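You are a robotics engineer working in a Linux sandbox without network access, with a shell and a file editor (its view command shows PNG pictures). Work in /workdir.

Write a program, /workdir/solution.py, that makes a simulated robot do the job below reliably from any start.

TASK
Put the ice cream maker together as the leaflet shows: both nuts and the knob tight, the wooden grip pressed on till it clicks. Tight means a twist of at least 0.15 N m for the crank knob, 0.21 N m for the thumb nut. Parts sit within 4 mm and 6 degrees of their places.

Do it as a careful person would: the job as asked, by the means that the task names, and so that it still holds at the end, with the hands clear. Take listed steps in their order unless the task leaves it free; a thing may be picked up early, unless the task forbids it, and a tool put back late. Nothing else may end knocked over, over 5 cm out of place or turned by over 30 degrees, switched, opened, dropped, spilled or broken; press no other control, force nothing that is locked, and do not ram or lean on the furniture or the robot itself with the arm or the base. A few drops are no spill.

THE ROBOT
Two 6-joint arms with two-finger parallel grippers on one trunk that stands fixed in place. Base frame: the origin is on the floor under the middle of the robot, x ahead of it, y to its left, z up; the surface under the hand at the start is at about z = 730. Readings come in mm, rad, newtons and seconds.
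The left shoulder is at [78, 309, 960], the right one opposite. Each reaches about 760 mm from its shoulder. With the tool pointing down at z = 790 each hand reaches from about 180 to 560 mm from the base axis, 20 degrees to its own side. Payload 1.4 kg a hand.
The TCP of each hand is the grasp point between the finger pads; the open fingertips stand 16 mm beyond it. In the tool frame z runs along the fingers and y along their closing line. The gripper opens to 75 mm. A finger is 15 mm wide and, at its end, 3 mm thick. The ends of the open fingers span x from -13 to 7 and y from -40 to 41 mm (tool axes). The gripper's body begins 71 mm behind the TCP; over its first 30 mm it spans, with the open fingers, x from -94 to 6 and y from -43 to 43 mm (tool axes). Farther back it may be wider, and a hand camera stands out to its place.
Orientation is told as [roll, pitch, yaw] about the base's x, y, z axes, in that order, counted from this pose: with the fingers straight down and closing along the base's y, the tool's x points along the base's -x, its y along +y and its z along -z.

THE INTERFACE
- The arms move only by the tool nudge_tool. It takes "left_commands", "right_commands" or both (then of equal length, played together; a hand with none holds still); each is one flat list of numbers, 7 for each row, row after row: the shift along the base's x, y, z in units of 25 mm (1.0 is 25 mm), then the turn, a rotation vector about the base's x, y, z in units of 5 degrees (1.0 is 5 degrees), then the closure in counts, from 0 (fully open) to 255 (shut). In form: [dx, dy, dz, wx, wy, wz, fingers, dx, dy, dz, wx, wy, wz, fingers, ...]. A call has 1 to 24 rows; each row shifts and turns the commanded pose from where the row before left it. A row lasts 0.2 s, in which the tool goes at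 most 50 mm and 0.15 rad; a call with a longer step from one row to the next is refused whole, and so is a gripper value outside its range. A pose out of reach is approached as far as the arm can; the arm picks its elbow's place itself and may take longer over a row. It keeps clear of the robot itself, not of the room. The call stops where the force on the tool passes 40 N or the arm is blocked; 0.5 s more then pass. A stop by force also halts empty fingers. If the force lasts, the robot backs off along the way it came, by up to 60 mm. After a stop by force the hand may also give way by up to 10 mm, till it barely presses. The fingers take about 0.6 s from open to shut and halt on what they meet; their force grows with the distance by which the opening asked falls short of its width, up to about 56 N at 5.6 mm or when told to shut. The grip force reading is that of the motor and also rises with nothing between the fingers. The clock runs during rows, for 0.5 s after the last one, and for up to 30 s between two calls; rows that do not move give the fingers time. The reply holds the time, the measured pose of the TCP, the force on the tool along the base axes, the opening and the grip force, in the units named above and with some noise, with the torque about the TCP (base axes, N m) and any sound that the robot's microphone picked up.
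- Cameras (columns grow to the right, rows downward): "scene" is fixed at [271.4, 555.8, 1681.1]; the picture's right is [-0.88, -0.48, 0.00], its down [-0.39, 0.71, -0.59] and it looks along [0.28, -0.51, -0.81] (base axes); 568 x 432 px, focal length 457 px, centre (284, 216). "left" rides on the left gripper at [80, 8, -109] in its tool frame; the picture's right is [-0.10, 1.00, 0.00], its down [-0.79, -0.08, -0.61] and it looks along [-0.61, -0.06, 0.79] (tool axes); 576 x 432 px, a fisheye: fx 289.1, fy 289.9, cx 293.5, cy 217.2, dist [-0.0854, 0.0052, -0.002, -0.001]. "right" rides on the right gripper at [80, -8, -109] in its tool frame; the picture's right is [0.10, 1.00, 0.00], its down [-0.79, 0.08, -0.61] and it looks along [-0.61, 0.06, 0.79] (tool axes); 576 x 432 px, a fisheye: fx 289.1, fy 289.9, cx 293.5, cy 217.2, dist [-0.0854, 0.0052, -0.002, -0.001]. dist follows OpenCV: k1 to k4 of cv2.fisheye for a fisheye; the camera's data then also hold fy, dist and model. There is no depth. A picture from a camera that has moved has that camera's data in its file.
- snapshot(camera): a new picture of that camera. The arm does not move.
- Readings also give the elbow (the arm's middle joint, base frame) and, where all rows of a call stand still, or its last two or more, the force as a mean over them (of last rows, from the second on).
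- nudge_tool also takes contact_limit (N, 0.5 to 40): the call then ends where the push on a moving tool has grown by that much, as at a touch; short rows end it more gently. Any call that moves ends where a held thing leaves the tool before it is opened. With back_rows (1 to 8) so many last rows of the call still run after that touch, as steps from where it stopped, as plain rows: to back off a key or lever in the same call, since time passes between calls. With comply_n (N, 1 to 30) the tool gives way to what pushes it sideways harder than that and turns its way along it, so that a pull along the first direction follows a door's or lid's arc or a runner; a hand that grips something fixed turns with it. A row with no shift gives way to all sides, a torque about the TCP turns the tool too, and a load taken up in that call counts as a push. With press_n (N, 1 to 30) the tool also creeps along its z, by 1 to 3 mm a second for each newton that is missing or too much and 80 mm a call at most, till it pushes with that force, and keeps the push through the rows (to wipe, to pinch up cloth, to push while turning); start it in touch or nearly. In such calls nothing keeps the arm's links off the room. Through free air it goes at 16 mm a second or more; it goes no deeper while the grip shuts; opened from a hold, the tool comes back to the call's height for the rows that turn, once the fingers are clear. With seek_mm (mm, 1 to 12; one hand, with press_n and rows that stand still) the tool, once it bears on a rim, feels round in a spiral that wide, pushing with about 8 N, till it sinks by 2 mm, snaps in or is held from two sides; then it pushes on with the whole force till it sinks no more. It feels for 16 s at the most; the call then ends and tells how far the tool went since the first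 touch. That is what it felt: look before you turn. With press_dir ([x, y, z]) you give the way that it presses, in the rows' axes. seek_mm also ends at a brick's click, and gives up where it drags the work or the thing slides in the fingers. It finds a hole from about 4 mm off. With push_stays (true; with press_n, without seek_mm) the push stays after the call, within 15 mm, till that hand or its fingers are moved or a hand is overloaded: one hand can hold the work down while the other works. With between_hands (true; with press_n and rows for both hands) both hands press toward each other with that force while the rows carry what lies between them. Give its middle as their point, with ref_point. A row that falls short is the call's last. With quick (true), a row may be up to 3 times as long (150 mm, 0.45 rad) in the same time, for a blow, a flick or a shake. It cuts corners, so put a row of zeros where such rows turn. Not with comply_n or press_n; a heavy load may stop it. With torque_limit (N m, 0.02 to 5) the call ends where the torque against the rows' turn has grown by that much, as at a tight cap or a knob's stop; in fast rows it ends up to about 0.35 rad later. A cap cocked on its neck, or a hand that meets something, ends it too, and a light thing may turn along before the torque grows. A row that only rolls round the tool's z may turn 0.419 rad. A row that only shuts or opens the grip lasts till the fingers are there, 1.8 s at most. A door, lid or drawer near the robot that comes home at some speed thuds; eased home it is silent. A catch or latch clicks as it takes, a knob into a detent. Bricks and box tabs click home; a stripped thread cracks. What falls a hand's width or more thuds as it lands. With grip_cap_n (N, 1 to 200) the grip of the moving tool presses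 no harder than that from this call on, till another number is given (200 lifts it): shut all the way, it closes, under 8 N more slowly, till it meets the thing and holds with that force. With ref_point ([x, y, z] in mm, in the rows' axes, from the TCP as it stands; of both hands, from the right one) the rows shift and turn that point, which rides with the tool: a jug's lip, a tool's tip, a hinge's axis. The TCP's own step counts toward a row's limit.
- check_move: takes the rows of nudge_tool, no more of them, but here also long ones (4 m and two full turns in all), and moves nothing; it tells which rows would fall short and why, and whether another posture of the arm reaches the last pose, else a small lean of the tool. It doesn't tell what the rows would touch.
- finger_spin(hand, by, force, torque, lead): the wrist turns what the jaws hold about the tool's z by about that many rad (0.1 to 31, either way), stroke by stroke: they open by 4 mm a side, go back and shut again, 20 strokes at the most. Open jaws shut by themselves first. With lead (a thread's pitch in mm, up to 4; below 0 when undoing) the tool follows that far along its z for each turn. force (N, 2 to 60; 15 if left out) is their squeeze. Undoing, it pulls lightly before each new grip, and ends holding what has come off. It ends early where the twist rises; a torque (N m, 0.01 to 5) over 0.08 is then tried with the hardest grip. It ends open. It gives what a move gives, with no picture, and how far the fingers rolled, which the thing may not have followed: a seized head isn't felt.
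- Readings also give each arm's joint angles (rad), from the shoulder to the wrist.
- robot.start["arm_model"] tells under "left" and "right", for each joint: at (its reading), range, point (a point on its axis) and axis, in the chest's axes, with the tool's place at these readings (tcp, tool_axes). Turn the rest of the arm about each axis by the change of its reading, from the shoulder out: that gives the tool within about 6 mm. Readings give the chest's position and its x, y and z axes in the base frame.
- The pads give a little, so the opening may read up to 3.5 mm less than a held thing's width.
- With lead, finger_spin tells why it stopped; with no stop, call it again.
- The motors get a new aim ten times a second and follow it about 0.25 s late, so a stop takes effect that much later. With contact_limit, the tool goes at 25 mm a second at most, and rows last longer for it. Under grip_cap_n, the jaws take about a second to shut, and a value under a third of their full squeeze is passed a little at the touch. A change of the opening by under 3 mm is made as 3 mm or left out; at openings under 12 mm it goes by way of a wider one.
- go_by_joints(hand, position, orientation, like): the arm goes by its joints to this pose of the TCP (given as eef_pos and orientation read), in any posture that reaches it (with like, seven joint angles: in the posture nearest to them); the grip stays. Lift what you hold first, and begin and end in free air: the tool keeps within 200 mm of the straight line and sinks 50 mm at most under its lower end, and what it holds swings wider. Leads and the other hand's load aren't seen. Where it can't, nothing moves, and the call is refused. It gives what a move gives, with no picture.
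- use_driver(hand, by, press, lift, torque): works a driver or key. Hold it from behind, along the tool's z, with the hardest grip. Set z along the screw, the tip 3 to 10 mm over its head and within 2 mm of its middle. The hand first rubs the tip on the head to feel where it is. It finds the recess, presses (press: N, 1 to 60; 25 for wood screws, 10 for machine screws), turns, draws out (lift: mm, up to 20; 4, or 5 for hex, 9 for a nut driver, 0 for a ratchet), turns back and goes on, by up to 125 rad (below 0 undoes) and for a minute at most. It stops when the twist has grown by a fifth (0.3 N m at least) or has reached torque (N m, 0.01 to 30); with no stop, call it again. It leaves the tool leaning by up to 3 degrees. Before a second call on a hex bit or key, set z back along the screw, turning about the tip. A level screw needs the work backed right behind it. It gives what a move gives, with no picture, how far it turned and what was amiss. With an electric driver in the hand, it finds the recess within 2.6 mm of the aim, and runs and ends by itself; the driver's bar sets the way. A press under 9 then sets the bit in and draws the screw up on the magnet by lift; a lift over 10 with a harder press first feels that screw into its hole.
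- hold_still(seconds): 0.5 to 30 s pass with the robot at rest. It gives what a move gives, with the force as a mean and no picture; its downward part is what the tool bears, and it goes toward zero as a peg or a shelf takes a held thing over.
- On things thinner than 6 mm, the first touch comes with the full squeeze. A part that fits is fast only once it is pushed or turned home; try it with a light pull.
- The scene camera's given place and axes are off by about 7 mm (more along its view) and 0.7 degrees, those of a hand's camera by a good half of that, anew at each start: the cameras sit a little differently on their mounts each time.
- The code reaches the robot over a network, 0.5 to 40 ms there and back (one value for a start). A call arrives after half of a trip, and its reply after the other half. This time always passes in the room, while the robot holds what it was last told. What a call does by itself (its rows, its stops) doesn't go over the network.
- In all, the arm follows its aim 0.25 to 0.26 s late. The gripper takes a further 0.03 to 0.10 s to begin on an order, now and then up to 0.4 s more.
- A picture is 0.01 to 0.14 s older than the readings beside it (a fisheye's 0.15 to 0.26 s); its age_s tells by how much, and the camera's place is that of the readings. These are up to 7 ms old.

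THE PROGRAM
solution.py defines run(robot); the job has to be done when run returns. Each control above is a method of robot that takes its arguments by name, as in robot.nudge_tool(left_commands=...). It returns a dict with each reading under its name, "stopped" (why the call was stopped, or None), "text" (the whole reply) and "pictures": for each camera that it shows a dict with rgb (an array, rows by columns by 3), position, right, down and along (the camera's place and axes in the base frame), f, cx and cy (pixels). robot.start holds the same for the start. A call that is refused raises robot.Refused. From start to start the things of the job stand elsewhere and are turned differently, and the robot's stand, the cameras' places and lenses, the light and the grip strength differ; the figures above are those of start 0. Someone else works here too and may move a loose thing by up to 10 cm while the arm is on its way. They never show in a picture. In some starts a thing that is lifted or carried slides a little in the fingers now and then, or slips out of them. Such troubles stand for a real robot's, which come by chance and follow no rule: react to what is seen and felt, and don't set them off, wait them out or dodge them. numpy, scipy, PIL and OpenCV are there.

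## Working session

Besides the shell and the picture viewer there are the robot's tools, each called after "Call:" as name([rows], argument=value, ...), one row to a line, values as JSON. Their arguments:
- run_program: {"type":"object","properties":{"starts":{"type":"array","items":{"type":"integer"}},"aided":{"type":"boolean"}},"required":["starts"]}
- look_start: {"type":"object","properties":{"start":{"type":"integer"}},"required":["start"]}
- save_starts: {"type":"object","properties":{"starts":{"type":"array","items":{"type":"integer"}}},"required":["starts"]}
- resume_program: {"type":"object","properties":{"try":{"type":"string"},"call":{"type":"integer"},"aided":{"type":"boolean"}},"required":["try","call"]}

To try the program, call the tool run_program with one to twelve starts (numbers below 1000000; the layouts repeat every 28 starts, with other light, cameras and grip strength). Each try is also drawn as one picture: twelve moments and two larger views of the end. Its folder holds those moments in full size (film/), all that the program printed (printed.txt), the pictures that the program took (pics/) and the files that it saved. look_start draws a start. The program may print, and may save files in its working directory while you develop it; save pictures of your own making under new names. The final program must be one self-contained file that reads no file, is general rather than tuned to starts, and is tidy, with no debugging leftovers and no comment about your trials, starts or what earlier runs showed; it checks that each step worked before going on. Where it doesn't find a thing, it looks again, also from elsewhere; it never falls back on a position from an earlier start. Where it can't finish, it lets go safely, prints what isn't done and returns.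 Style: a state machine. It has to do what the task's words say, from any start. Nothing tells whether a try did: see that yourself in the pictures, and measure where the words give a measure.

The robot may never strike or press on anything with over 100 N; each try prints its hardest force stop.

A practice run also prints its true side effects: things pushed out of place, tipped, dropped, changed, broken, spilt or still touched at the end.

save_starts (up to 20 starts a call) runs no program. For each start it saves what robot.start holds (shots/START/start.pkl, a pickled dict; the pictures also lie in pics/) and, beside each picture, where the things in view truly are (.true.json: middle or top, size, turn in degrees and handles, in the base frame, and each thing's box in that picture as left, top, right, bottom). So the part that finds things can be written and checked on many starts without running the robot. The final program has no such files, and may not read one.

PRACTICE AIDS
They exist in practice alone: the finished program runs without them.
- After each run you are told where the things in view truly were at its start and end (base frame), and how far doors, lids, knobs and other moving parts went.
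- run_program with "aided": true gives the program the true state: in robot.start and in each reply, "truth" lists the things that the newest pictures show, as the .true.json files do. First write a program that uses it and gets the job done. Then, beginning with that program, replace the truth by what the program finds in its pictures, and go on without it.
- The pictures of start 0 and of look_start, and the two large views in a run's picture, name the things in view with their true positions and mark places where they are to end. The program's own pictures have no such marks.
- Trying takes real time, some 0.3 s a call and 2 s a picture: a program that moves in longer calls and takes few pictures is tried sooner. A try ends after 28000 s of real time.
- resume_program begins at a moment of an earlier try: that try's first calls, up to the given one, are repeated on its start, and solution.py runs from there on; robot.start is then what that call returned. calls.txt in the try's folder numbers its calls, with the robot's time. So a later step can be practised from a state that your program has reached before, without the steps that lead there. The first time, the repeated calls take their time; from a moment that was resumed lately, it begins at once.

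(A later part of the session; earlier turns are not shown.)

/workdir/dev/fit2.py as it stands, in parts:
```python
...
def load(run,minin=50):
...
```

```bash
cd /workdir; ls; ls dev dev/src runs; cat dev/src/10_geometry.py
```

```text
dev
pics
runs
shots
solution.py
start0
v
dev:
base0.py
camlib.py
e1.py
e2.py
e3.py
e4.py
e5.py
fit1.py
fit2.py
k0.py
kin.py
mont.py
sfm.py
src
t.py

dev/src:
10_geometry.py

runs:
002_start1
004_start4
005_start4
006_start4
007_start1
007_start10
007_start25
007_start5
008_start2
009_start2
009_start5
010_start2
010_start5
"""Puts the ice cream maker together as its leaflet shows.

The arms first calibrate themselves from the pictures of their hand cameras.
A state machine then fits one part after another. Each part is found in the
pictures, measured again in the fingers and checked in its place.

Units are mm, rad, N and s. A pose is a 4 x 4 matrix in the base frame.
"""
import itertools
from dataclasses import dataclass, field

import cv2
import numpy as np
from scipy import ndimage, sparse
from scipy.sparse.csgraph import connected_components
from scipy.spatial import ConvexHull
from scipy.spatial.transform import Rotation

TABLE = 730.0
UP = np.array([0.0, 0.0, 1.0])
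DEG = np.pi / 180


class Setback(Exception):
    """A step did not work out."""


# ---------------------------------------------------------------- geometry

def vec(*values):
    return np.array(values, float)


def length(v):
    return np.linalg.norm(v, axis=-1)


def unit(v):
    return v / np.maximum(length(v), 1e-9)[..., None]


def wrap(angle, period=2 * np.pi):
    return (angle + period / 2) % period - period / 2


def heading(angle):
    return vec(np.cos(angle), np.sin(angle), 0)


def bearing(v):
    return np.arctan2(v[1], v[0])


def rot_x(a):
    c, s = np.cos(a), np.sin(a)
    return np.array([[1, 0, 0], [0, c, -s], [0, s, c]])


def rot_y(a):
    c, s = np.cos(a), np.sin(a)
    return np.array([[c, 0, s], [0, 1, 0], [-s, 0, c]])


def rot_z(a):
    c, s = np.cos(a), np.sin(a)
    return np.array([[c, -s, 0], [s, c, 0], [0, 0, 1]])


def rot(rotation_vector):
    return cv2.Rodrigues(np.array(rotation_vector, float))[0]


def rotation_vector(matrix):
    return Rotation.from_matrix(matrix).as_rotvec()


def skew(v):
    """The matrices of the cross product with v."""
    return np.cross(np.eye(3), v[..., None, :])


def pose(position=(0, 0, 0), rotation=np.eye(3)):
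    T = np.eye(4)
    T[:3, :3], T[:3, 3] = rotation, position
    return T


def inverse(T):
    return pose(-T[:3, 3] @ T[:3, :3], T[:3, :3].T)


def apply(T, points):
    return np.asarray(points, float) @ T[:3, :3].T + T[:3, 3]


def moved(T, shift=(0, 0, 0), turn=(0, 0, 0)):
    """T shifted, and turned about its own origin, in the base's axes."""
    return pose(T[:3, 3] + shift, rot(turn) @ T[:3, :3])


def raised(T, height):
    return moved(T, UP * height)


def difference(goal, now):
    """The shift and the turn that bring the pose now to the goal."""
    return goal[:3, 3] - now[:3, 3], rotation_vector(goal[:3, :3] @ now[:3, :3].T)


def upright(position, yaw=0.0):
    return pose(position, rot_z(yaw))


def yaw_of(T):
    return bearing(T[:3, 0])


def tilt_of(T):
    return np.arccos(np.clip(T[2, 2], -1, 1))


def apart(a, b):
    """The level distance between two poses."""
    return length(a[:2, 3] - b[:2, 3])


FINGERS_DOWN = np.diag([-1.0, 1.0, -1.0])


def tool_axes(yaw, lean=0.0):
    """Fingers that point down and lean towards yaw, closing across it."""
    return rot_z(yaw) @ rot_y(-lean) @ FINGERS_DOWN


# -------------------------------------------------------------- kinematics

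JOINT_LOW = vec(-2.583, -1.536, 0.035, -1.536, 0.035, -2.059)
JOINT_HIGH = vec(3.019, 2.059, 3.054, 1.536, 3.107, 2.059)
UPPER_ARM, WRIST_LINK = 264.0, 74.0
FOREARM = vec(-60, 0, 245)
WRIST_TO_TCP = vec(44, 0, 166.3)


def arm_base(side):
    return vec(60, 300 * side, 960)


def chain(side, q):
    """The tool's pose, a point on each joint's axis, and these axes."""
    base, turret = arm_base(side), rot_z(-side * q[0])
    shoulder = base + 20 * turret[:, 0]
    elbow = shoulder + UPPER_ARM * (turret @ rot_y(q[1]))[:, 2]
    wrist = elbow + turret @ rot_y(q[1] + q[2]) @ FOREARM
    link = turret @ rot_y(q[1] + q[2] + q[3])
    centre = wrist + WRIST_LINK * link[:, 2]
    hand = link @ rot_x(-side * (q[4] - np.pi / 2)) @ rot_z(-side * q[5])
    points = np.array([base, shoulder, elbow, wrist, centre, centre])
    axes = np.array([-side * UP, *[turret[:, 1]] * 3, -side * link[:, 0], -side * hand[:, 2]])
    return pose(centre + hand @ WRIST_TO_TCP, hand), points, axes


def forward(side, q):
    return chain(side, q)[0]


def inverse_kinematics(side, T):
    """The joint angles with the elbow up, or None beyond the arm's length."""
    centre = apply(T, -WRIST_TO_TCP) - arm_base(side)
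    azimuth = bearing(centre)
    hand = rot_z(-azimuth) @ T[:3, :3]
    pitch = np.arctan2(hand[0, 2], hand[2, 2]) % (2 * np.pi)
    swing = -np.arcsin(np.clip(hand[1, 2], -1, 1))
    roll = bearing((rot_x(-swing) @ rot_y(-pitch) @ hand)[:, 0])
    out = np.hypot(*centre[:2]) - 20 - WRIST_LINK * np.sin(pitch)
    up = centre[2] - WRIST_LINK * np.cos(pitch)
    fore = np.hypot(FOREARM[0], FOREARM[2])
    cosine = (out ** 2 + up ** 2 - UPPER_ARM ** 2 - fore ** 2) / (2 * UPPER_ARM * fore)
    if abs(cosine) > 1:
        return None
    bend = np.arccos(cosine)
    shoulder = np.arctan2(out, up) - np.arctan2(fore * np.sin(bend), UPPER_ARM + fore * cosine)
    elbow = bend + np.arctan2(-FOREARM[0], FOREARM[2])
    return vec(-side * azimuth, shoulder, elbow, pitch - shoulder - elbow,
               np.pi / 2 - side * swing, -side * roll)


def sag(side, q, lag=np.zeros(6)):
    """How far the links stand from the motors by flex and by the gears' play."""
    T, points, axes = chain(side, q)
    centres = np.array([points[1], *(points[1:4] + points[2:5]) / 2, points[4],
                        apply(T, (-44, 0, -100))])
    weights = 9.81e-3 * vec(0, 1.2, 1.0, 0.4, 0.35, 0.7)
    carried = np.cumsum(weights[::-1])[::-1]
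    lever = np.cumsum((weights[:, None] * centres)[::-1], 0)[::-1] - carried[:, None] * points
    torque = lever[:, 0] * axes[:, 1] - lever[:, 1] * axes[:, 0]
    loaded = np.tanh(torque / 0.05)
    return DEG * (vec(0, 0.04, 0, 0.37, 0.7, 0) * torque + vec(0, 0, 0, 0.15, 0.11, 0) * loaded
                  + vec(0.16, 0, 0, 0.14, 0.08, 0.07) * np.tanh(lag / 0.003) * (1 - loaded ** 2))


def nominal_mount(side):
    """The hand camera's pose in the tool frame: x right, y down, z along."""
    along = unit(vec(-0.61, -0.06 * side, 0.79))
    down = unit(np.cross(along, vec(-0.1 * side, 1, 0)))
    return pose((80.1, 7.85 * side, -109.3), np.column_stack([np.cross(down, along), down, along]))
```

```bash
cd /workdir; cat dev/base0.py; cat dev/sfm.py; cat dev/fit2.py
```

```text
import pickle, time
CAMP={'left':np.array([80,8,-109.]),'right':np.array([80,-8,-109.])}
def toolR(h,p,pitch,roll=0,az=None):
    if az is None: az=np.arctan2(p[1]-300*SIDE[h],p[0]-60)
    return Rz(az)@Ry(-pitch)@R0@Rz(roll)
class X:
    def __init__(s,robot):
        s.r=robot; s.last=robot.start; s.log=[]
    def go(s,h,p,T):
        q=ik(h,np.array(p,float),T)
        if margin(q)<0.0: print('no ik',h,np.round(p),q); return False
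        try: s.last=s.r.go_by_joints(hand=h,position=list(map(float,p)),orientation=list(map(float,R2rpy(T))))
        except s.r.Refused as e: print('refused',e); return False
        if s.last['stopped']: print('stopped',s.last['stopped'])
        return True
    def snap(s,h,tag=''):
        s.last=s.r.hold_still(seconds=0.5)
        r=s.r.snapshot(camera=h)
        s.log.append(dict(tag=tag,hand=h,read={k:v for k,v in s.last.items() if k not in('pictures','text')},pic=dict(r['pictures'][h]),truth=r.get('truth')))
    def view(s,h,tgt,dist,pitch,off=0.35,roll=0,tag='',az=None,zmin=755):
        T=toolR(h,tgt,pitch,roll,az)
        a=0.657-off
        d=T@np.array([-np.sin(a),0,np.cos(a)])
        p=np.array(tgt)-d*dist-T@CAMP[h]
        if p[2]<zmin: print('low',tag,p); return
        if s.go(h,p,T): s.snap(h,tag)
    def save(s): pickle.dump(s.log,open('log.pkl','wb'))
def handpts(p,T):
    P=np.array([[0,40,16],[0,-40,16],[-94,45,-71],[-94,-45,-71],[6,45,-71],[6,-45,-71],[100,0,-95],[100,0,-125],[65,0,-90],[-44,0,-166],[0,0,0]])
    return p+P@T.T
def clear(p,T,things,m=25):
    P=handpts(p,T)
    if P[:,2].min()<730+m: return False
    for t in things:
        c=np.array(t['centre']); top=t['foot_top_z'][1]
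        a=np.radians(t['yaw']); d=(P-c)@Rz(a); s=np.array(t['size'])/2
        if t['name']=='wooden grip': s=np.array([30,30,15])
        if ((abs(d[:,0])<s[0]+m+15)&(abs(d[:,1])<s[1]+m+15)&(P[:,2]<top+m)).any(): return False
    return True
class Y(X):
    def __init__(s,robot):
        X.__init__(s,robot); s.cmd={h:s.pose(h) for h in SIDE}; s.g={h:0 for h in SIDE}
    def pose(s,h): return np.array(s.last[h+'_eef_pos']),rpy2R(s.last[h+'_orientation'])
    def path(s,h,poses,**kw):
        rows=[]; p0,T0=s.cmd[h]
        for p,T in poses:
            rows.append(list((p-p0)/25)+list(Rot.from_matrix(T@T0.T).as_rotvec(degrees=True)/5)+[s.g[h]]); p0,T0=p,T
        for k in range(0,len(rows),24):
            s.last=s.r.nudge_tool(**{h+'_commands':[float(v) for r in rows[k:k+24] for v in r]},**kw)
            if s.last['stopped']:
                print('STOP',s.last['stopped']); s.cmd[h]=s.pose(h); return False
        s.cmd[h]=(p0,T0); return True
    def jposes(s,h,q0,q1):
        n=1
        while True:
            ps=[fk(h,q0+(q1-q0)*k/n) for k in range(n+1)]
            if all(np.linalg.norm(a[0]-b[0])<40 and Rot.from_matrix(a[1]@b[1].T).magnitude()<0.13 for a,b in zip(ps,ps[1:])): return ps[1:]
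            n+=1
    def jgo(s,h,q1): return s.path(h,s.jposes(h,ik(h,*s.cmd[h]),q1))
    def line(s,h,p,T=None,step=30,**kw):
        p0,T0=s.cmd[h]; p=np.array(p,float); T=T0 if T is None else T
        w=Rot.from_matrix(T@T0.T).as_rotvec(); n=int(max(np.linalg.norm(p-p0)/step,np.linalg.norm(w)/0.12))+1
        return s.path(h,[(p0+(p-p0)*k/n,Rot.from_rotvec(w*k/n).as_matrix()@T0) for k in range(1,n+1)],**kw)
    def snap(s,h,tag='',cam=None):
        cam=cam or h
        s.last=s.r.hold_still(seconds=0.5)
        r=s.r.snapshot(camera=cam)
        s.log.append(dict(tag=tag,hand=cam,cmd=dict(s.cmd),read={k:v for k,v in s.last.items() if k not in('pictures','text')},pic=dict(r['pictures'][cam]),truth=r.get('truth')))
    def err(s,h):
        p,T=s.pose(h); return np.round(p-s.cmd[h][0],1), np.round(Rot.from_matrix(T@s.cmd[h][1].T).as_rotvec(degrees=True),1), np.round(np.degrees(q6(s.last,h)-ik(h,*s.cmd[h])),2), s.last[h+'_ft_force']
import numpy as np, cv2, pickle, sys, scipy.sparse as sp, scipy.sparse.linalg as spl
sys.path.insert(0,'/workdir/dev')
from kin import *
def bearing(c,uv,fs=1.0):
    x=(uv[...,0]-c['cx'])/c['f']; y=(uv[...,1]-c['cy'])/c.get('fy',c['f'])
    if c.get('model')!='fisheye':
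        d=np.stack([x,y,np.ones_like(x)],-1); return d/np.linalg.norm(d,axis=-1,keepdims=True)
    td=np.hypot(x,y); t=td.copy(); k=c['dist']
    for _ in range(8):
        t=t-(t*(1+k[0]*t**2+k[1]*t**4+k[2]*t**6+k[3]*t**8)-td)/(1+3*k[0]*t**2+5*k[1]*t**4+7*k[2]*t**6+9*k[3]*t**8)
    s=np.sin(t)/np.maximum(td,1e-9)
    return np.stack([x*s,y*s,np.cos(t)],-1)
def camR(c):
    M=np.stack([c['right'],c['down'],c['along']],1); u,_,v=np.linalg.svd(M); return u@v
def handmask(h):
    m=np.zeros((432,576),np.uint8); cv2.circle(m,(293,217),275,255,-1)
    P=np.array([[218,160],[205,165],[90,285],[90,320],[150,400],[170,432],[410,432],[420,380],[478,315],[470,280],[375,172],[360,180],[353,345],[292,345],[290,312],[213,308]])
    if h=='left': P[:,0]=582-P[:,0]
    cv2.fillPoly(m,[P],0); return cv2.erode(m,np.ones((7,7)))
def skew(v):
    S=np.zeros(v.shape[:-1]+(3,3)); S[...,0,1]=-v[...,2];S[...,0,2]=v[...,1];S[...,1,0]=v[...,2];S[...,1,2]=-v[...,0];S[...,2,0]=-v[...,1];S[...,2,1]=v[...,0]; return S
def main(run):
    L=pickle.load(open(run+'/log.pkl','rb')); L=[l for l in L if l['hand']!='scene']; n=len(L)
    sift=cv2.SIFT_create(1500,contrastThreshold=0.02,enable_precise_upscale=True)
    F=[]
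    for l in L:
        g=cv2.cvtColor(l['pic']['rgb'],cv2.COLOR_RGB2GRAY); g=(255*(g/255.)**0.7).astype(np.uint8)
        k,d=sift.detectAndCompute(g,handmask(l['hand'])); uv=np.array([a.pt for a in k]); d=np.sqrt(d/d.sum(1,keepdims=True))
        F.append((uv,bearing(l['pic'],uv),d))
    C=np.array([l['pic']['position'] for l in L]); R=np.array([camR(l['pic']) for l in L])
    print('feat',np.mean([len(f[0]) for f in F]))
    off=np.cumsum([0]+[len(f[0]) for f in F]); E=[]
    for i in range(n):
        for j in range(i):
            S=F[i][2]@F[j][2].T; a=S.argmax(1); b=S.argmax(0); ii=np.arange(len(a)); s1=S[ii,a].copy(); S[ii,a]=-1; s2=S.max(1)
            ok=(b[a]==ii)&(np.sqrt(2-2*s1+1e-6)<0.78*np.sqrt(2-2*s2))
            ii=ii[ok]; jj=a[ok]
            if len(ii)<15: continue
            di=F[i][1][ii]@R[i].T; dj=F[j][1][jj]@R[j].T; t=C[j]-C[i]; t/=np.linalg.norm(t)
            ok=abs(np.cross(di,dj)@t)<0.15; ii=ii[ok]; jj=jj[ok]
            if len(ii)<15: continue
            bi,bj=F[i][1][ii],F[j][1][jj]
            Em,inl=cv2.findEssentialMat(bi[:,:2]/bi[:,2:],bj[:,:2]/bj[:,2:],np.eye(3),cv2.USAC_ACCURATE,0.999,0.005)
            if inl is None or inl.sum()<15: continue
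            inl=inl.ravel()>0; E.append(np.stack([ii[inl]+off[i],jj[inl]+off[j]],1))
    E=np.vstack(E); N=off[-1]
    from scipy.sparse.csgraph import connected_components
    _,lab=connected_components(sp.coo_matrix((np.ones(len(E)),(E[:,0],E[:,1])),shape=(N,N)),directed=False)
    cam=np.repeat(np.arange(n),np.diff(off)); B=np.vstack([f[1] for f in F]); UV=np.vstack([f[0] for f in F])
    cnt=np.bincount(lab); keep=cnt[lab]>=3
    key=lab*n+cam; kc=np.bincount(key); keep&=kc[key]==1
    cnt=np.bincount(lab[keep],minlength=len(cnt)); keep&=cnt[lab]>=3
    cam,B,UV=cam[keep],B[keep],UV[keep]; _,pt=np.unique(lab[keep],return_inverse=True); m=pt.max()+1
    print('tracks',m,'obs',len(pt))
    D=np.einsum('nij,nj->ni',R[cam],B); A=np.eye(3)-D[:,:,None]*D[:,None]
    Hs=np.zeros((m,3,3)); gs=np.zeros((m,3)); np.add.at(Hs,pt,A+0.002*np.eye(3)); np.add.at(gs,pt,np.einsum('nij,nj->ni',A,C[cam])+0.002*(C[cam]+1000*D))
    X=np.linalg.solve(Hs,gs[...,None])[...,0]
    C0,Rr=C.copy(),R.copy()
    hand=np.array([l['hand']=='left' for l in L]).astype(int); K=np.zeros((2,4))
    for it in range(60):
        Bc=np.zeros_like(B); dB=np.zeros((len(B),3,4))
        for hh in (0,1):
            if not (hand==hh).any(): continue
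            sel=hand[cam]==hh; c=L[list(hand).index(hh)]['pic']
            def bb(k):
                c2=dict(c); c2['f']=c['f']*(1+k[0]/300); c2['fy']=c['fy']*(1+k[0]/300); c2['cx']=c['cx']+k[1]; c2['cy']=c['cy']+k[2]; c2['dist']=c['dist']+[k[3]/300,0,0,0]; return bearing(c2,UV[sel])
            Bc[sel]=bb(K[hh])
            for a in range(4): dB[sel,:,a]=(bb(K[hh]+np.eye(4)[a]*0.1)-Bc[sel])/0.1
        V=X[pt]-C[cam]; d=np.linalg.norm(V,axis=1); U=V/d[:,None]; D=np.einsum('nij,nj->ni',R[cam],Bc)
        r=(U-D)*289; e=np.linalg.norm(r,axis=1); sc=max(0.5,20*0.8**it); w=1/(1+(e/sc)**2)/max(sc,0.5)**2*1.0
        JX=(np.eye(3)-U[:,:,None]*U[:,None])/d[:,None,None]*289; JR=skew(D)*289; JK=-np.einsum('nij,njk->nik',R[cam],dB)*289
        sw=np.sqrt(w)[:,None,None]; no=len(r); rows=np.arange(no*3).reshape(no,3,1)
        def blk(J,col,nc): k=J.shape[2]; return sp.csr_matrix(((J*sw).ravel(),(np.broadcast_to(rows,J.shape).ravel(),np.broadcast_to(col[:,None,None]+np.arange(k),J.shape).ravel())),shape=(no*3,nc))
        nc=6*n+8
        Jc=blk(np.concatenate([-JX,JR],2),cam*6,nc)+blk(JK,6*n+4*hand[cam],nc); Jp=blk(JX,pt*3,3*m); rr=(r*sw[:,0]).ravel()
        Hp=np.zeros((m,3,3)); np.add.at(Hp,pt,np.einsum('nki,nkj->nij',JX*sw,JX*sw)); dm=np.zeros(m); dm[pt]=d
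        Hp+=np.eye(3)*(1/(0.3*dm)**2)[:,None,None]
        Hi=sp.bsr_matrix((np.linalg.inv(Hp),np.arange(m),np.arange(m+1))); W=(Jc.T@Jp).tocsr()
        pw=np.r_[np.tile([1/15**2]*3+[1/0.1**2]*3,n),np.ones(8)/(3 if it>25 else 0.01)**2]; pr=np.r_[np.hstack([C-C0,Rot.from_matrix(R@Rr.transpose(0,2,1)).as_rotvec()]).ravel(),K.ravel()]
        S=(Jc.T@Jc-W@Hi@W.T).toarray()+np.diag(pw); gp=Jp.T@rr; g=Jc.T@rr-W@(Hi@gp)+pw*pr
        dc=-np.linalg.solve(S,g); dp=-(Hi@(gp+W.T@dc)); X+=dp.reshape(m,3); K+=dc[6*n:].reshape(2,4); dc=dc[:6*n].reshape(n,6)
        C+=dc[:,:3]; R=Rot.from_rotvec(dc[:,3:]).as_matrix()@R
        if it%15==14: print(it,np.median(e),(e<1).mean(),K.round(2).tolist())
    ninl=np.bincount(cam[e<1],minlength=n); print(ninl)
    pickle.dump(dict(C=C,R=R,X=X,K=K,cam=cam,pt=pt,e=e,UV=UV,ninl=ninl),open(run+'/sfm.pkl','wb'))
if __name__=='__main__': main(sys.argv[1])
import sys; sys.path.insert(0,'/workdir/dev')
from sfm import *
np.set_printoptions(precision=2,suppress=True,linewidth=200)
CAMP={'left':np.array([80.1,7.85,-109.3]),'right':np.array([80.1,-7.85,-109.3])}
def grav(h,q):
    tcp,T,P,A=chain(h,q)
    ms=[(1.2,(P[1]+P[2])/2,1),(1.0,(P[2]+P[3])/2,2),(0.4,(P[3]+P[4])/2,3),(0.35,P[4],4),(0.7,tcp+T@[-44,0,-100],5)]
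    return np.array([sum(np.cross(c-P[j],[0,0,-9.81e-3*m])@A[j] for m,c,k in ms if k>=j) for j in range(6)])
def load(run,minin=50):
    L=pickle.load(open(run+'/log.pkl','rb')); L=[l for l in L if l['hand']!='scene']; S=pickle.load(open(run+'/sfm.pkl','rb'))
    out=[]
    for i,l in enumerate(L):
        h=l['hand']; p=np.array(l['read'][h+'_eef_pos']);T=rpy2R(l['read'][h+'_orientation'])
        q=(ik(h,p,T)+q6(l['read'],h))/2
        out.append(dict(i=i,h=h,q=q,err=q-ik(h,*l['cmd'][h]),g=grav(h,q),C=S['C'][i],R=S['R'][i],M=Rot.from_matrix(T.T@camR(l['pic'])),n=S['ninl'][i]))
    M={h:Rot.concatenate([o['M'] for o in out if o['h']==h]).mean() for h in SIDE}
    return [o for o in out if o['n']>minin],M
def fit(D,M,fe,sig,show=True):
    k=len(sig); n=7+2*(k+6); x=np.zeros(n); c0=np.array([400,0,900.])
    pr=np.r_[np.ones(7)/30,np.tile(np.r_[[1/3]*3,[1/.3]*3,1/np.array(sig)],2)]
    for it in range(6):
        J=[];r=[];dq=[]
        Rg=Rot.from_rotvec(x[:3]/57.3).as_matrix()
        for o in D:
            h=o['h']; s0=7 if h=='left' else 7+k+6; y=x[s0:s0+k+6]; F=fe(o)
            p,T,P,A=chain(h,o['q']+F@y[6:]/57.3); c=p+T@(CAMP[h]+y[:3]); Rc=T@Rot.from_rotvec(y[3:6]/57.3).as_matrix()@M[h].as_matrix()
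            v=Rg@(o['C']-c0)*(1+x[6]/100); e=np.r_[v+c0+x[3:6]-c,Rot.from_matrix(Rg@o['R']@Rc.T).as_rotvec()*57.3]
            j=np.zeros((6,n)); j[:3,:3]=-skew(v)/57.3; j[3:,:3]=np.eye(3); j[:3,3:6]=np.eye(3); j[:3,6]=v/100
            Jq=np.vstack([np.cross(A,c-P).T/57.3,A.T]); j[:3,s0:s0+3]=-T; j[3:,s0+3:s0+6]=-T; j[:,s0+6:s0+6+k]=-Jq@F
            o['e']=e; o['dq']=np.linalg.solve(Jq,e); o['tot']=o['dq']+F@y[6:]
            w=1/np.array([.6,.6,.6,.12,.12,.12]); w=w/np.sqrt(1+((e*w)**2).mean()/4*(it>1)); J.append(j*w[:,None]); r.append(e*w)
        J=np.vstack(J); r=np.hstack(r); H=J.T@J+np.diag(pr**2); x-=np.linalg.solve(H,J.T@r+pr**2*x)
    E=np.array([o['e'] for o in D])
    if show:
        print('n',len(D),'med',1.48*np.median(abs(E),0),'dq',1.48*np.median(abs(np.array([o['dq'] for o in D])),0)); print('  L',x[7:13],x[13:7+k+6]); print('  R',x[7+k+6:7+k+12],x[7+k+12:])
    return x
RUNS=['runs/006_start4']+[f'runs/007_start{s}' for s in (1,5,10,25)]
if __name__=='__main__':
    import matplotlib
```

```bash
cd /workdir; cat dev/mont.py; cat start0/pics/000_scene.true.json 2>/dev/null | head -80; ls start0/pics; python3 -c "
import json
for t in json.load(open('shots/1/pics/000_scene.true.json')) if isinstance(json.load(open('shots/1/pics/000_scene.true.json')),list) else json.load(open('shots/1/pics/000_scene.true.json'))['things']: print(t)
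"
```

```text
import pickle,sys,cv2,numpy as np
def montage(ims,cols):
    h=max(i.shape[0] for i in ims); w=max(i.shape[1] for i in ims)
    rows=(len(ims)+cols-1)//cols
    M=np.zeros((rows*h,cols*w,3),np.uint8)
    for k,i in enumerate(ims): M[k//cols*h:k//cols*h+i.shape[0],k%cols*w:k%cols*w+i.shape[1]]=i
    return M
if __name__=='__main__':
    L=pickle.load(open(sys.argv[1]+'/log.pkl','rb'))
    idx=eval(sys.argv[2]) if len(sys.argv)>2 else range(len(L))
    ims=[]
    for k in idx:
        if k>=len(L): break
        im=L[k]['pic']['rgb'][:,:,::-1].copy(); cv2.putText(im,f"{k} {L[k]['tag']}",(5,425),0,0.6,(0,255,255),1); ims.append(im)
    print(len(L))
    cv2.imwrite('v/a.png',montage(ims,3))
000_left.json
000_left.png
000_right.json
000_right.png
000_scene.json
000_scene.png
{'name': 'wooden tub', 'centre': [386.0, 239.0, 830.0], 'size': [248.0, 187.0, 201.0], 'yaw': -88.0, 'tilt': 0, 'foot_top_z': [730.0, 931.0], 'box': [202, 149, 279, 255]}
{'name': 'cream can', 'centre': [428.0, 446.0, 802.0], 'size': [100.0, 100.0, 145.0], 'yaw': 165.0, 'tilt': 0, 'foot_top_z': [730.0, 875.0], 'box': [204, 128, 240, 177]}
{'name': 'dasher', 'centre': [706.0, 438.0, 842.0], 'size': [89.0, 89.0, 224.0], 'yaw': -7.0, 'tilt': 0, 'foot_top_z': [730.0, 954.0], 'box': [298, 87, 327, 158]}
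{'name': 'can lid', 'centre': [394.0, 655.0, 744.0], 'size': [108.0, 108.0, 28.0], 'yaw': -6.0, 'tilt': 0, 'foot_top_z': [730.0, 758.0], 'box': [172, 126, 206, 152]}
{'name': 'top frame', 'centre': [541.0, -122.0, 744.0], 'size': [248.0, 36.0, 28.0], 'yaw': 87.0, 'tilt': 0, 'foot_top_z': [730.0, 758.0], 'box': [337, 266, 405, 355]}
{'name': 'white bushing', 'centre': [368.0, -225.0, 734.0], 'size': [30.0, 30.0, 9.0], 'yaw': -146.0, 'tilt': 0, 'foot_top_z': [730.0, 739.0], 'box': [321, 370, 335, 385]}
{'name': 'crank', 'centre': [403.0, -30.0, 748.0], 'size': [94.0, 24.0, 36.0], 'yaw': 123.0, 'tilt': 0, 'foot_top_z': [730.0, 766.0], 'box': [280, 288, 318, 315]}
{'name': 'thumb nut', 'centre': [631.0, 299.0, 737.0], 'size': [28.0, 28.0, 14.0], 'yaw': 93.0, 'tilt': 0, 'foot_top_z': [730.0, 744.0], 'box': [308, 179, 318, 188]}
{'name': 'thumb nut', 'centre': [330.0, -37.0, 737.0], 'size': [28.0, 28.0, 14.0], 'yaw': -127.0, 'tilt': 0, 'foot_top_z': [730.0, 744.0], 'box': [267, 310, 279, 323]}
{'name': 'crank knob', 'centre': [331.0, -170.0, 739.0], 'size': [24.0, 24.0, 19.0], 'yaw': -72.0, 'tilt': 0, 'foot_top_z': [730.0, 749.0], 'box': [295, 356, 306, 370]}
{'name': 'wooden grip', 'centre': [474.0, -43.0, 742.0], 'size': [26.0, 26.0, 52.0], 'yaw': -89.0, 'tilt': 87, 'foot_top_z': [728.0, 757.0], 'box': [319, 283, 337, 304]}
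```

View /workdir/start0/pics/000_scene.png

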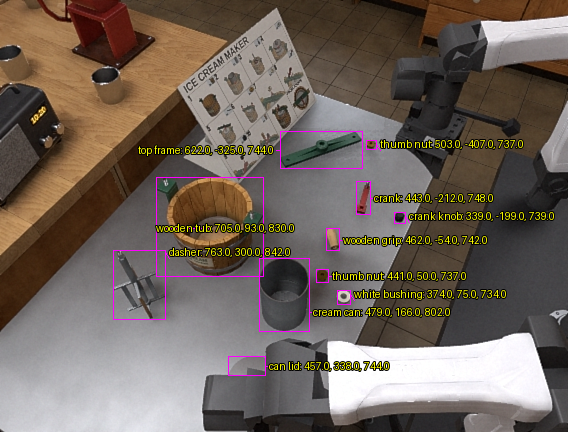

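```bash
cd /workdir; python3 dev/mont.py runs/007_start1 '[0,2,4,6,8,9,10,12,14,16,18,20]'
```

```text
47
```

View /workdir/v/a.png

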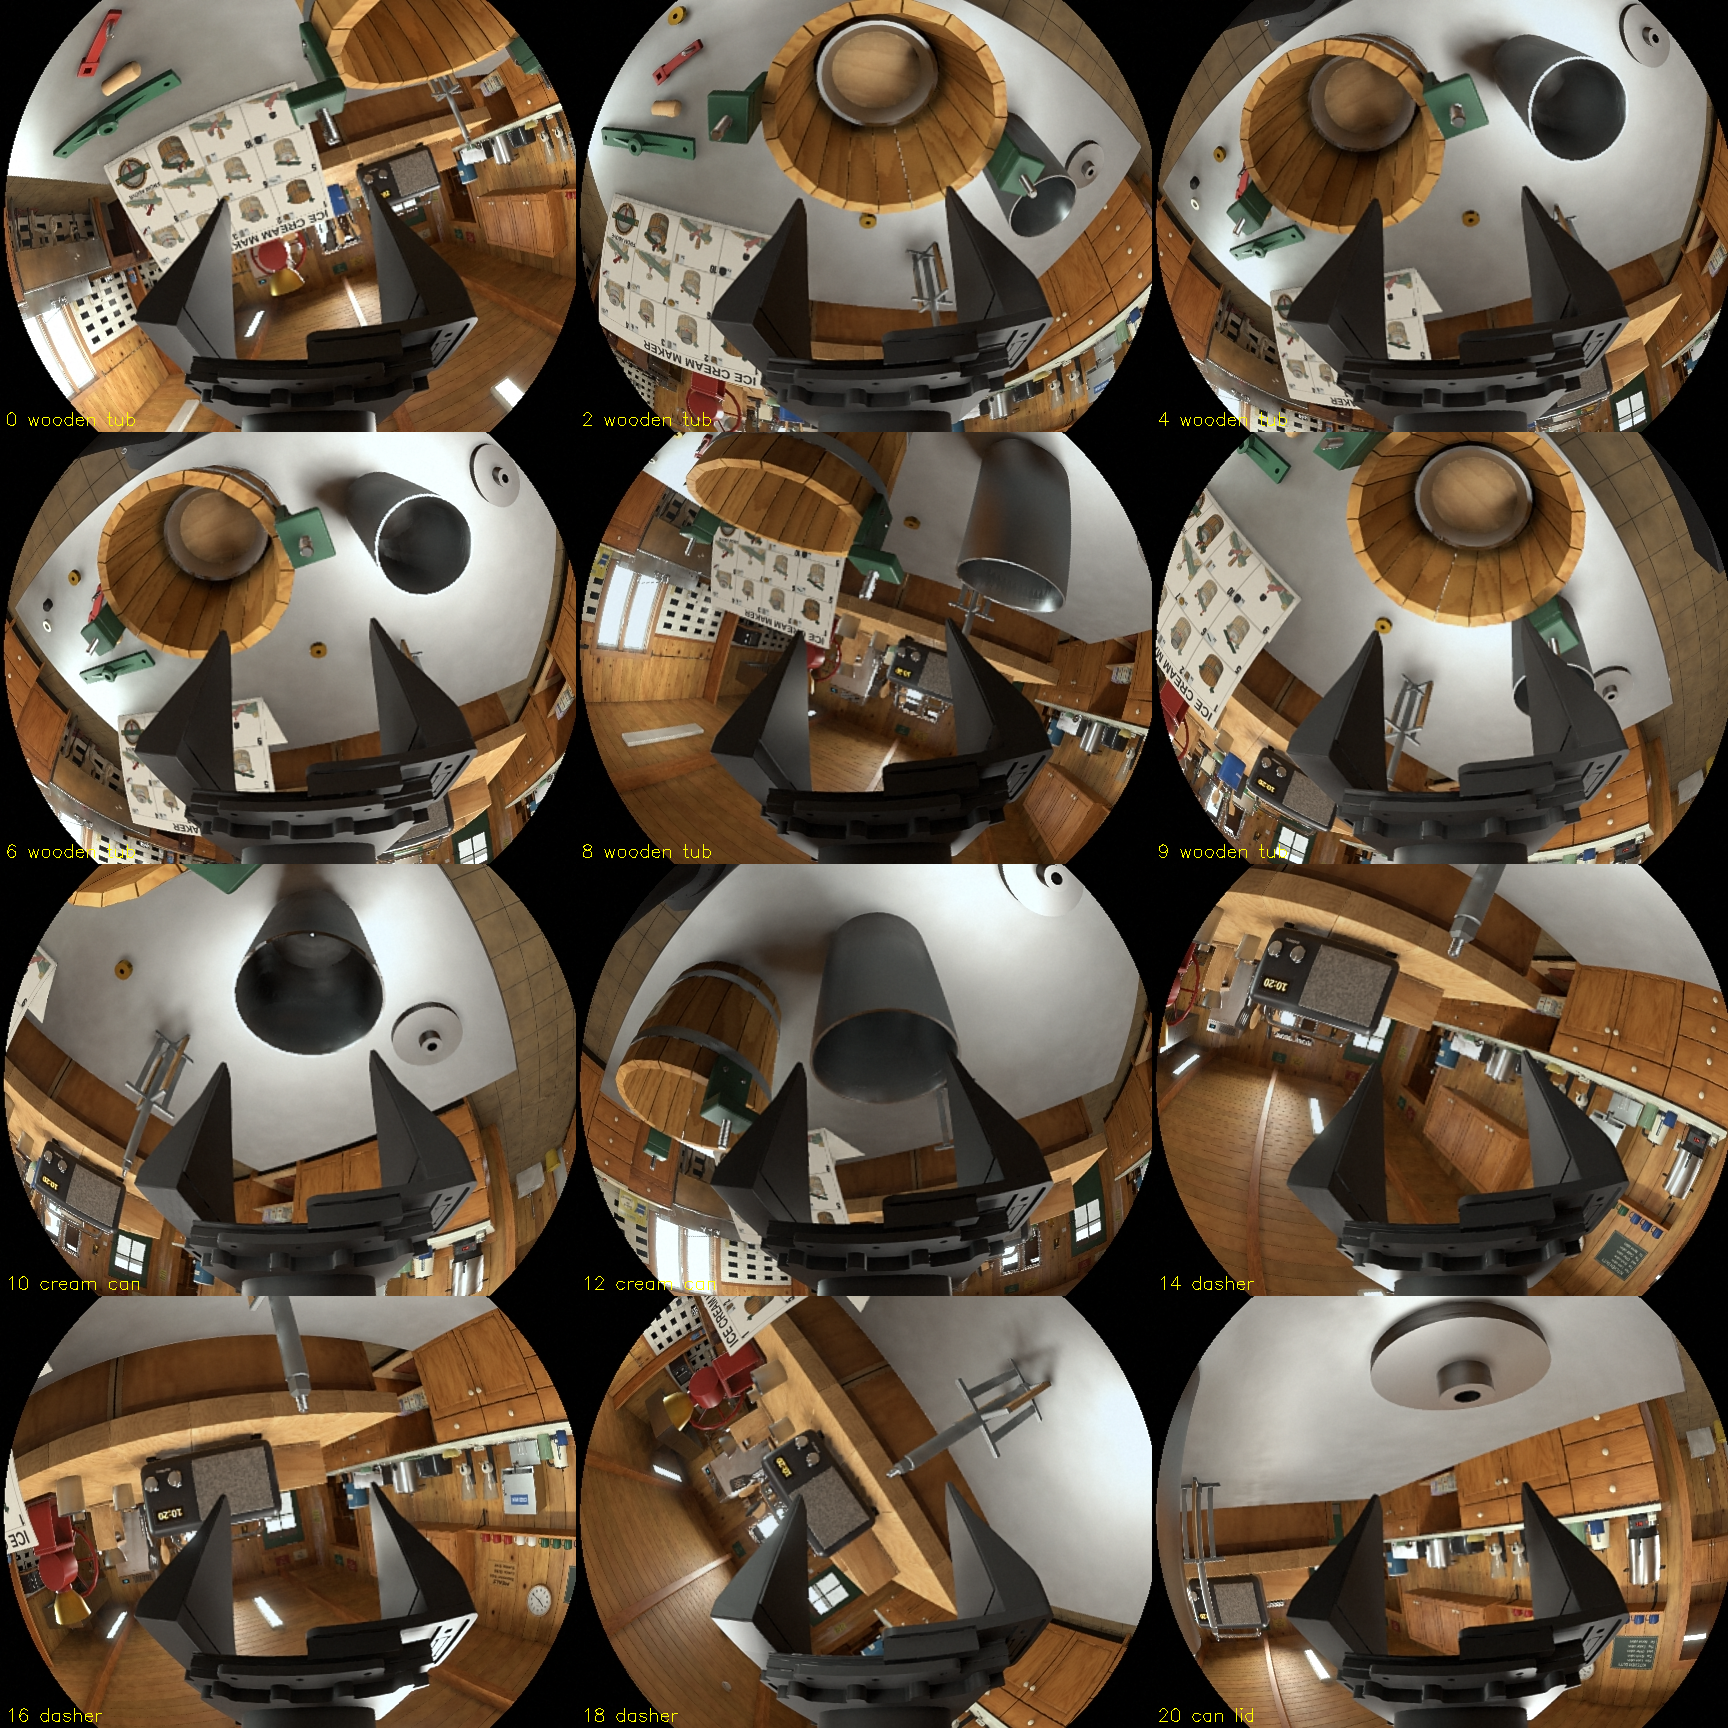

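```bash
cd /workdir; python3 dev/mont.py runs/007_start1 '[23,24,25,26,27,28,29,31,33,35,37,39]'
```

```text
47
```

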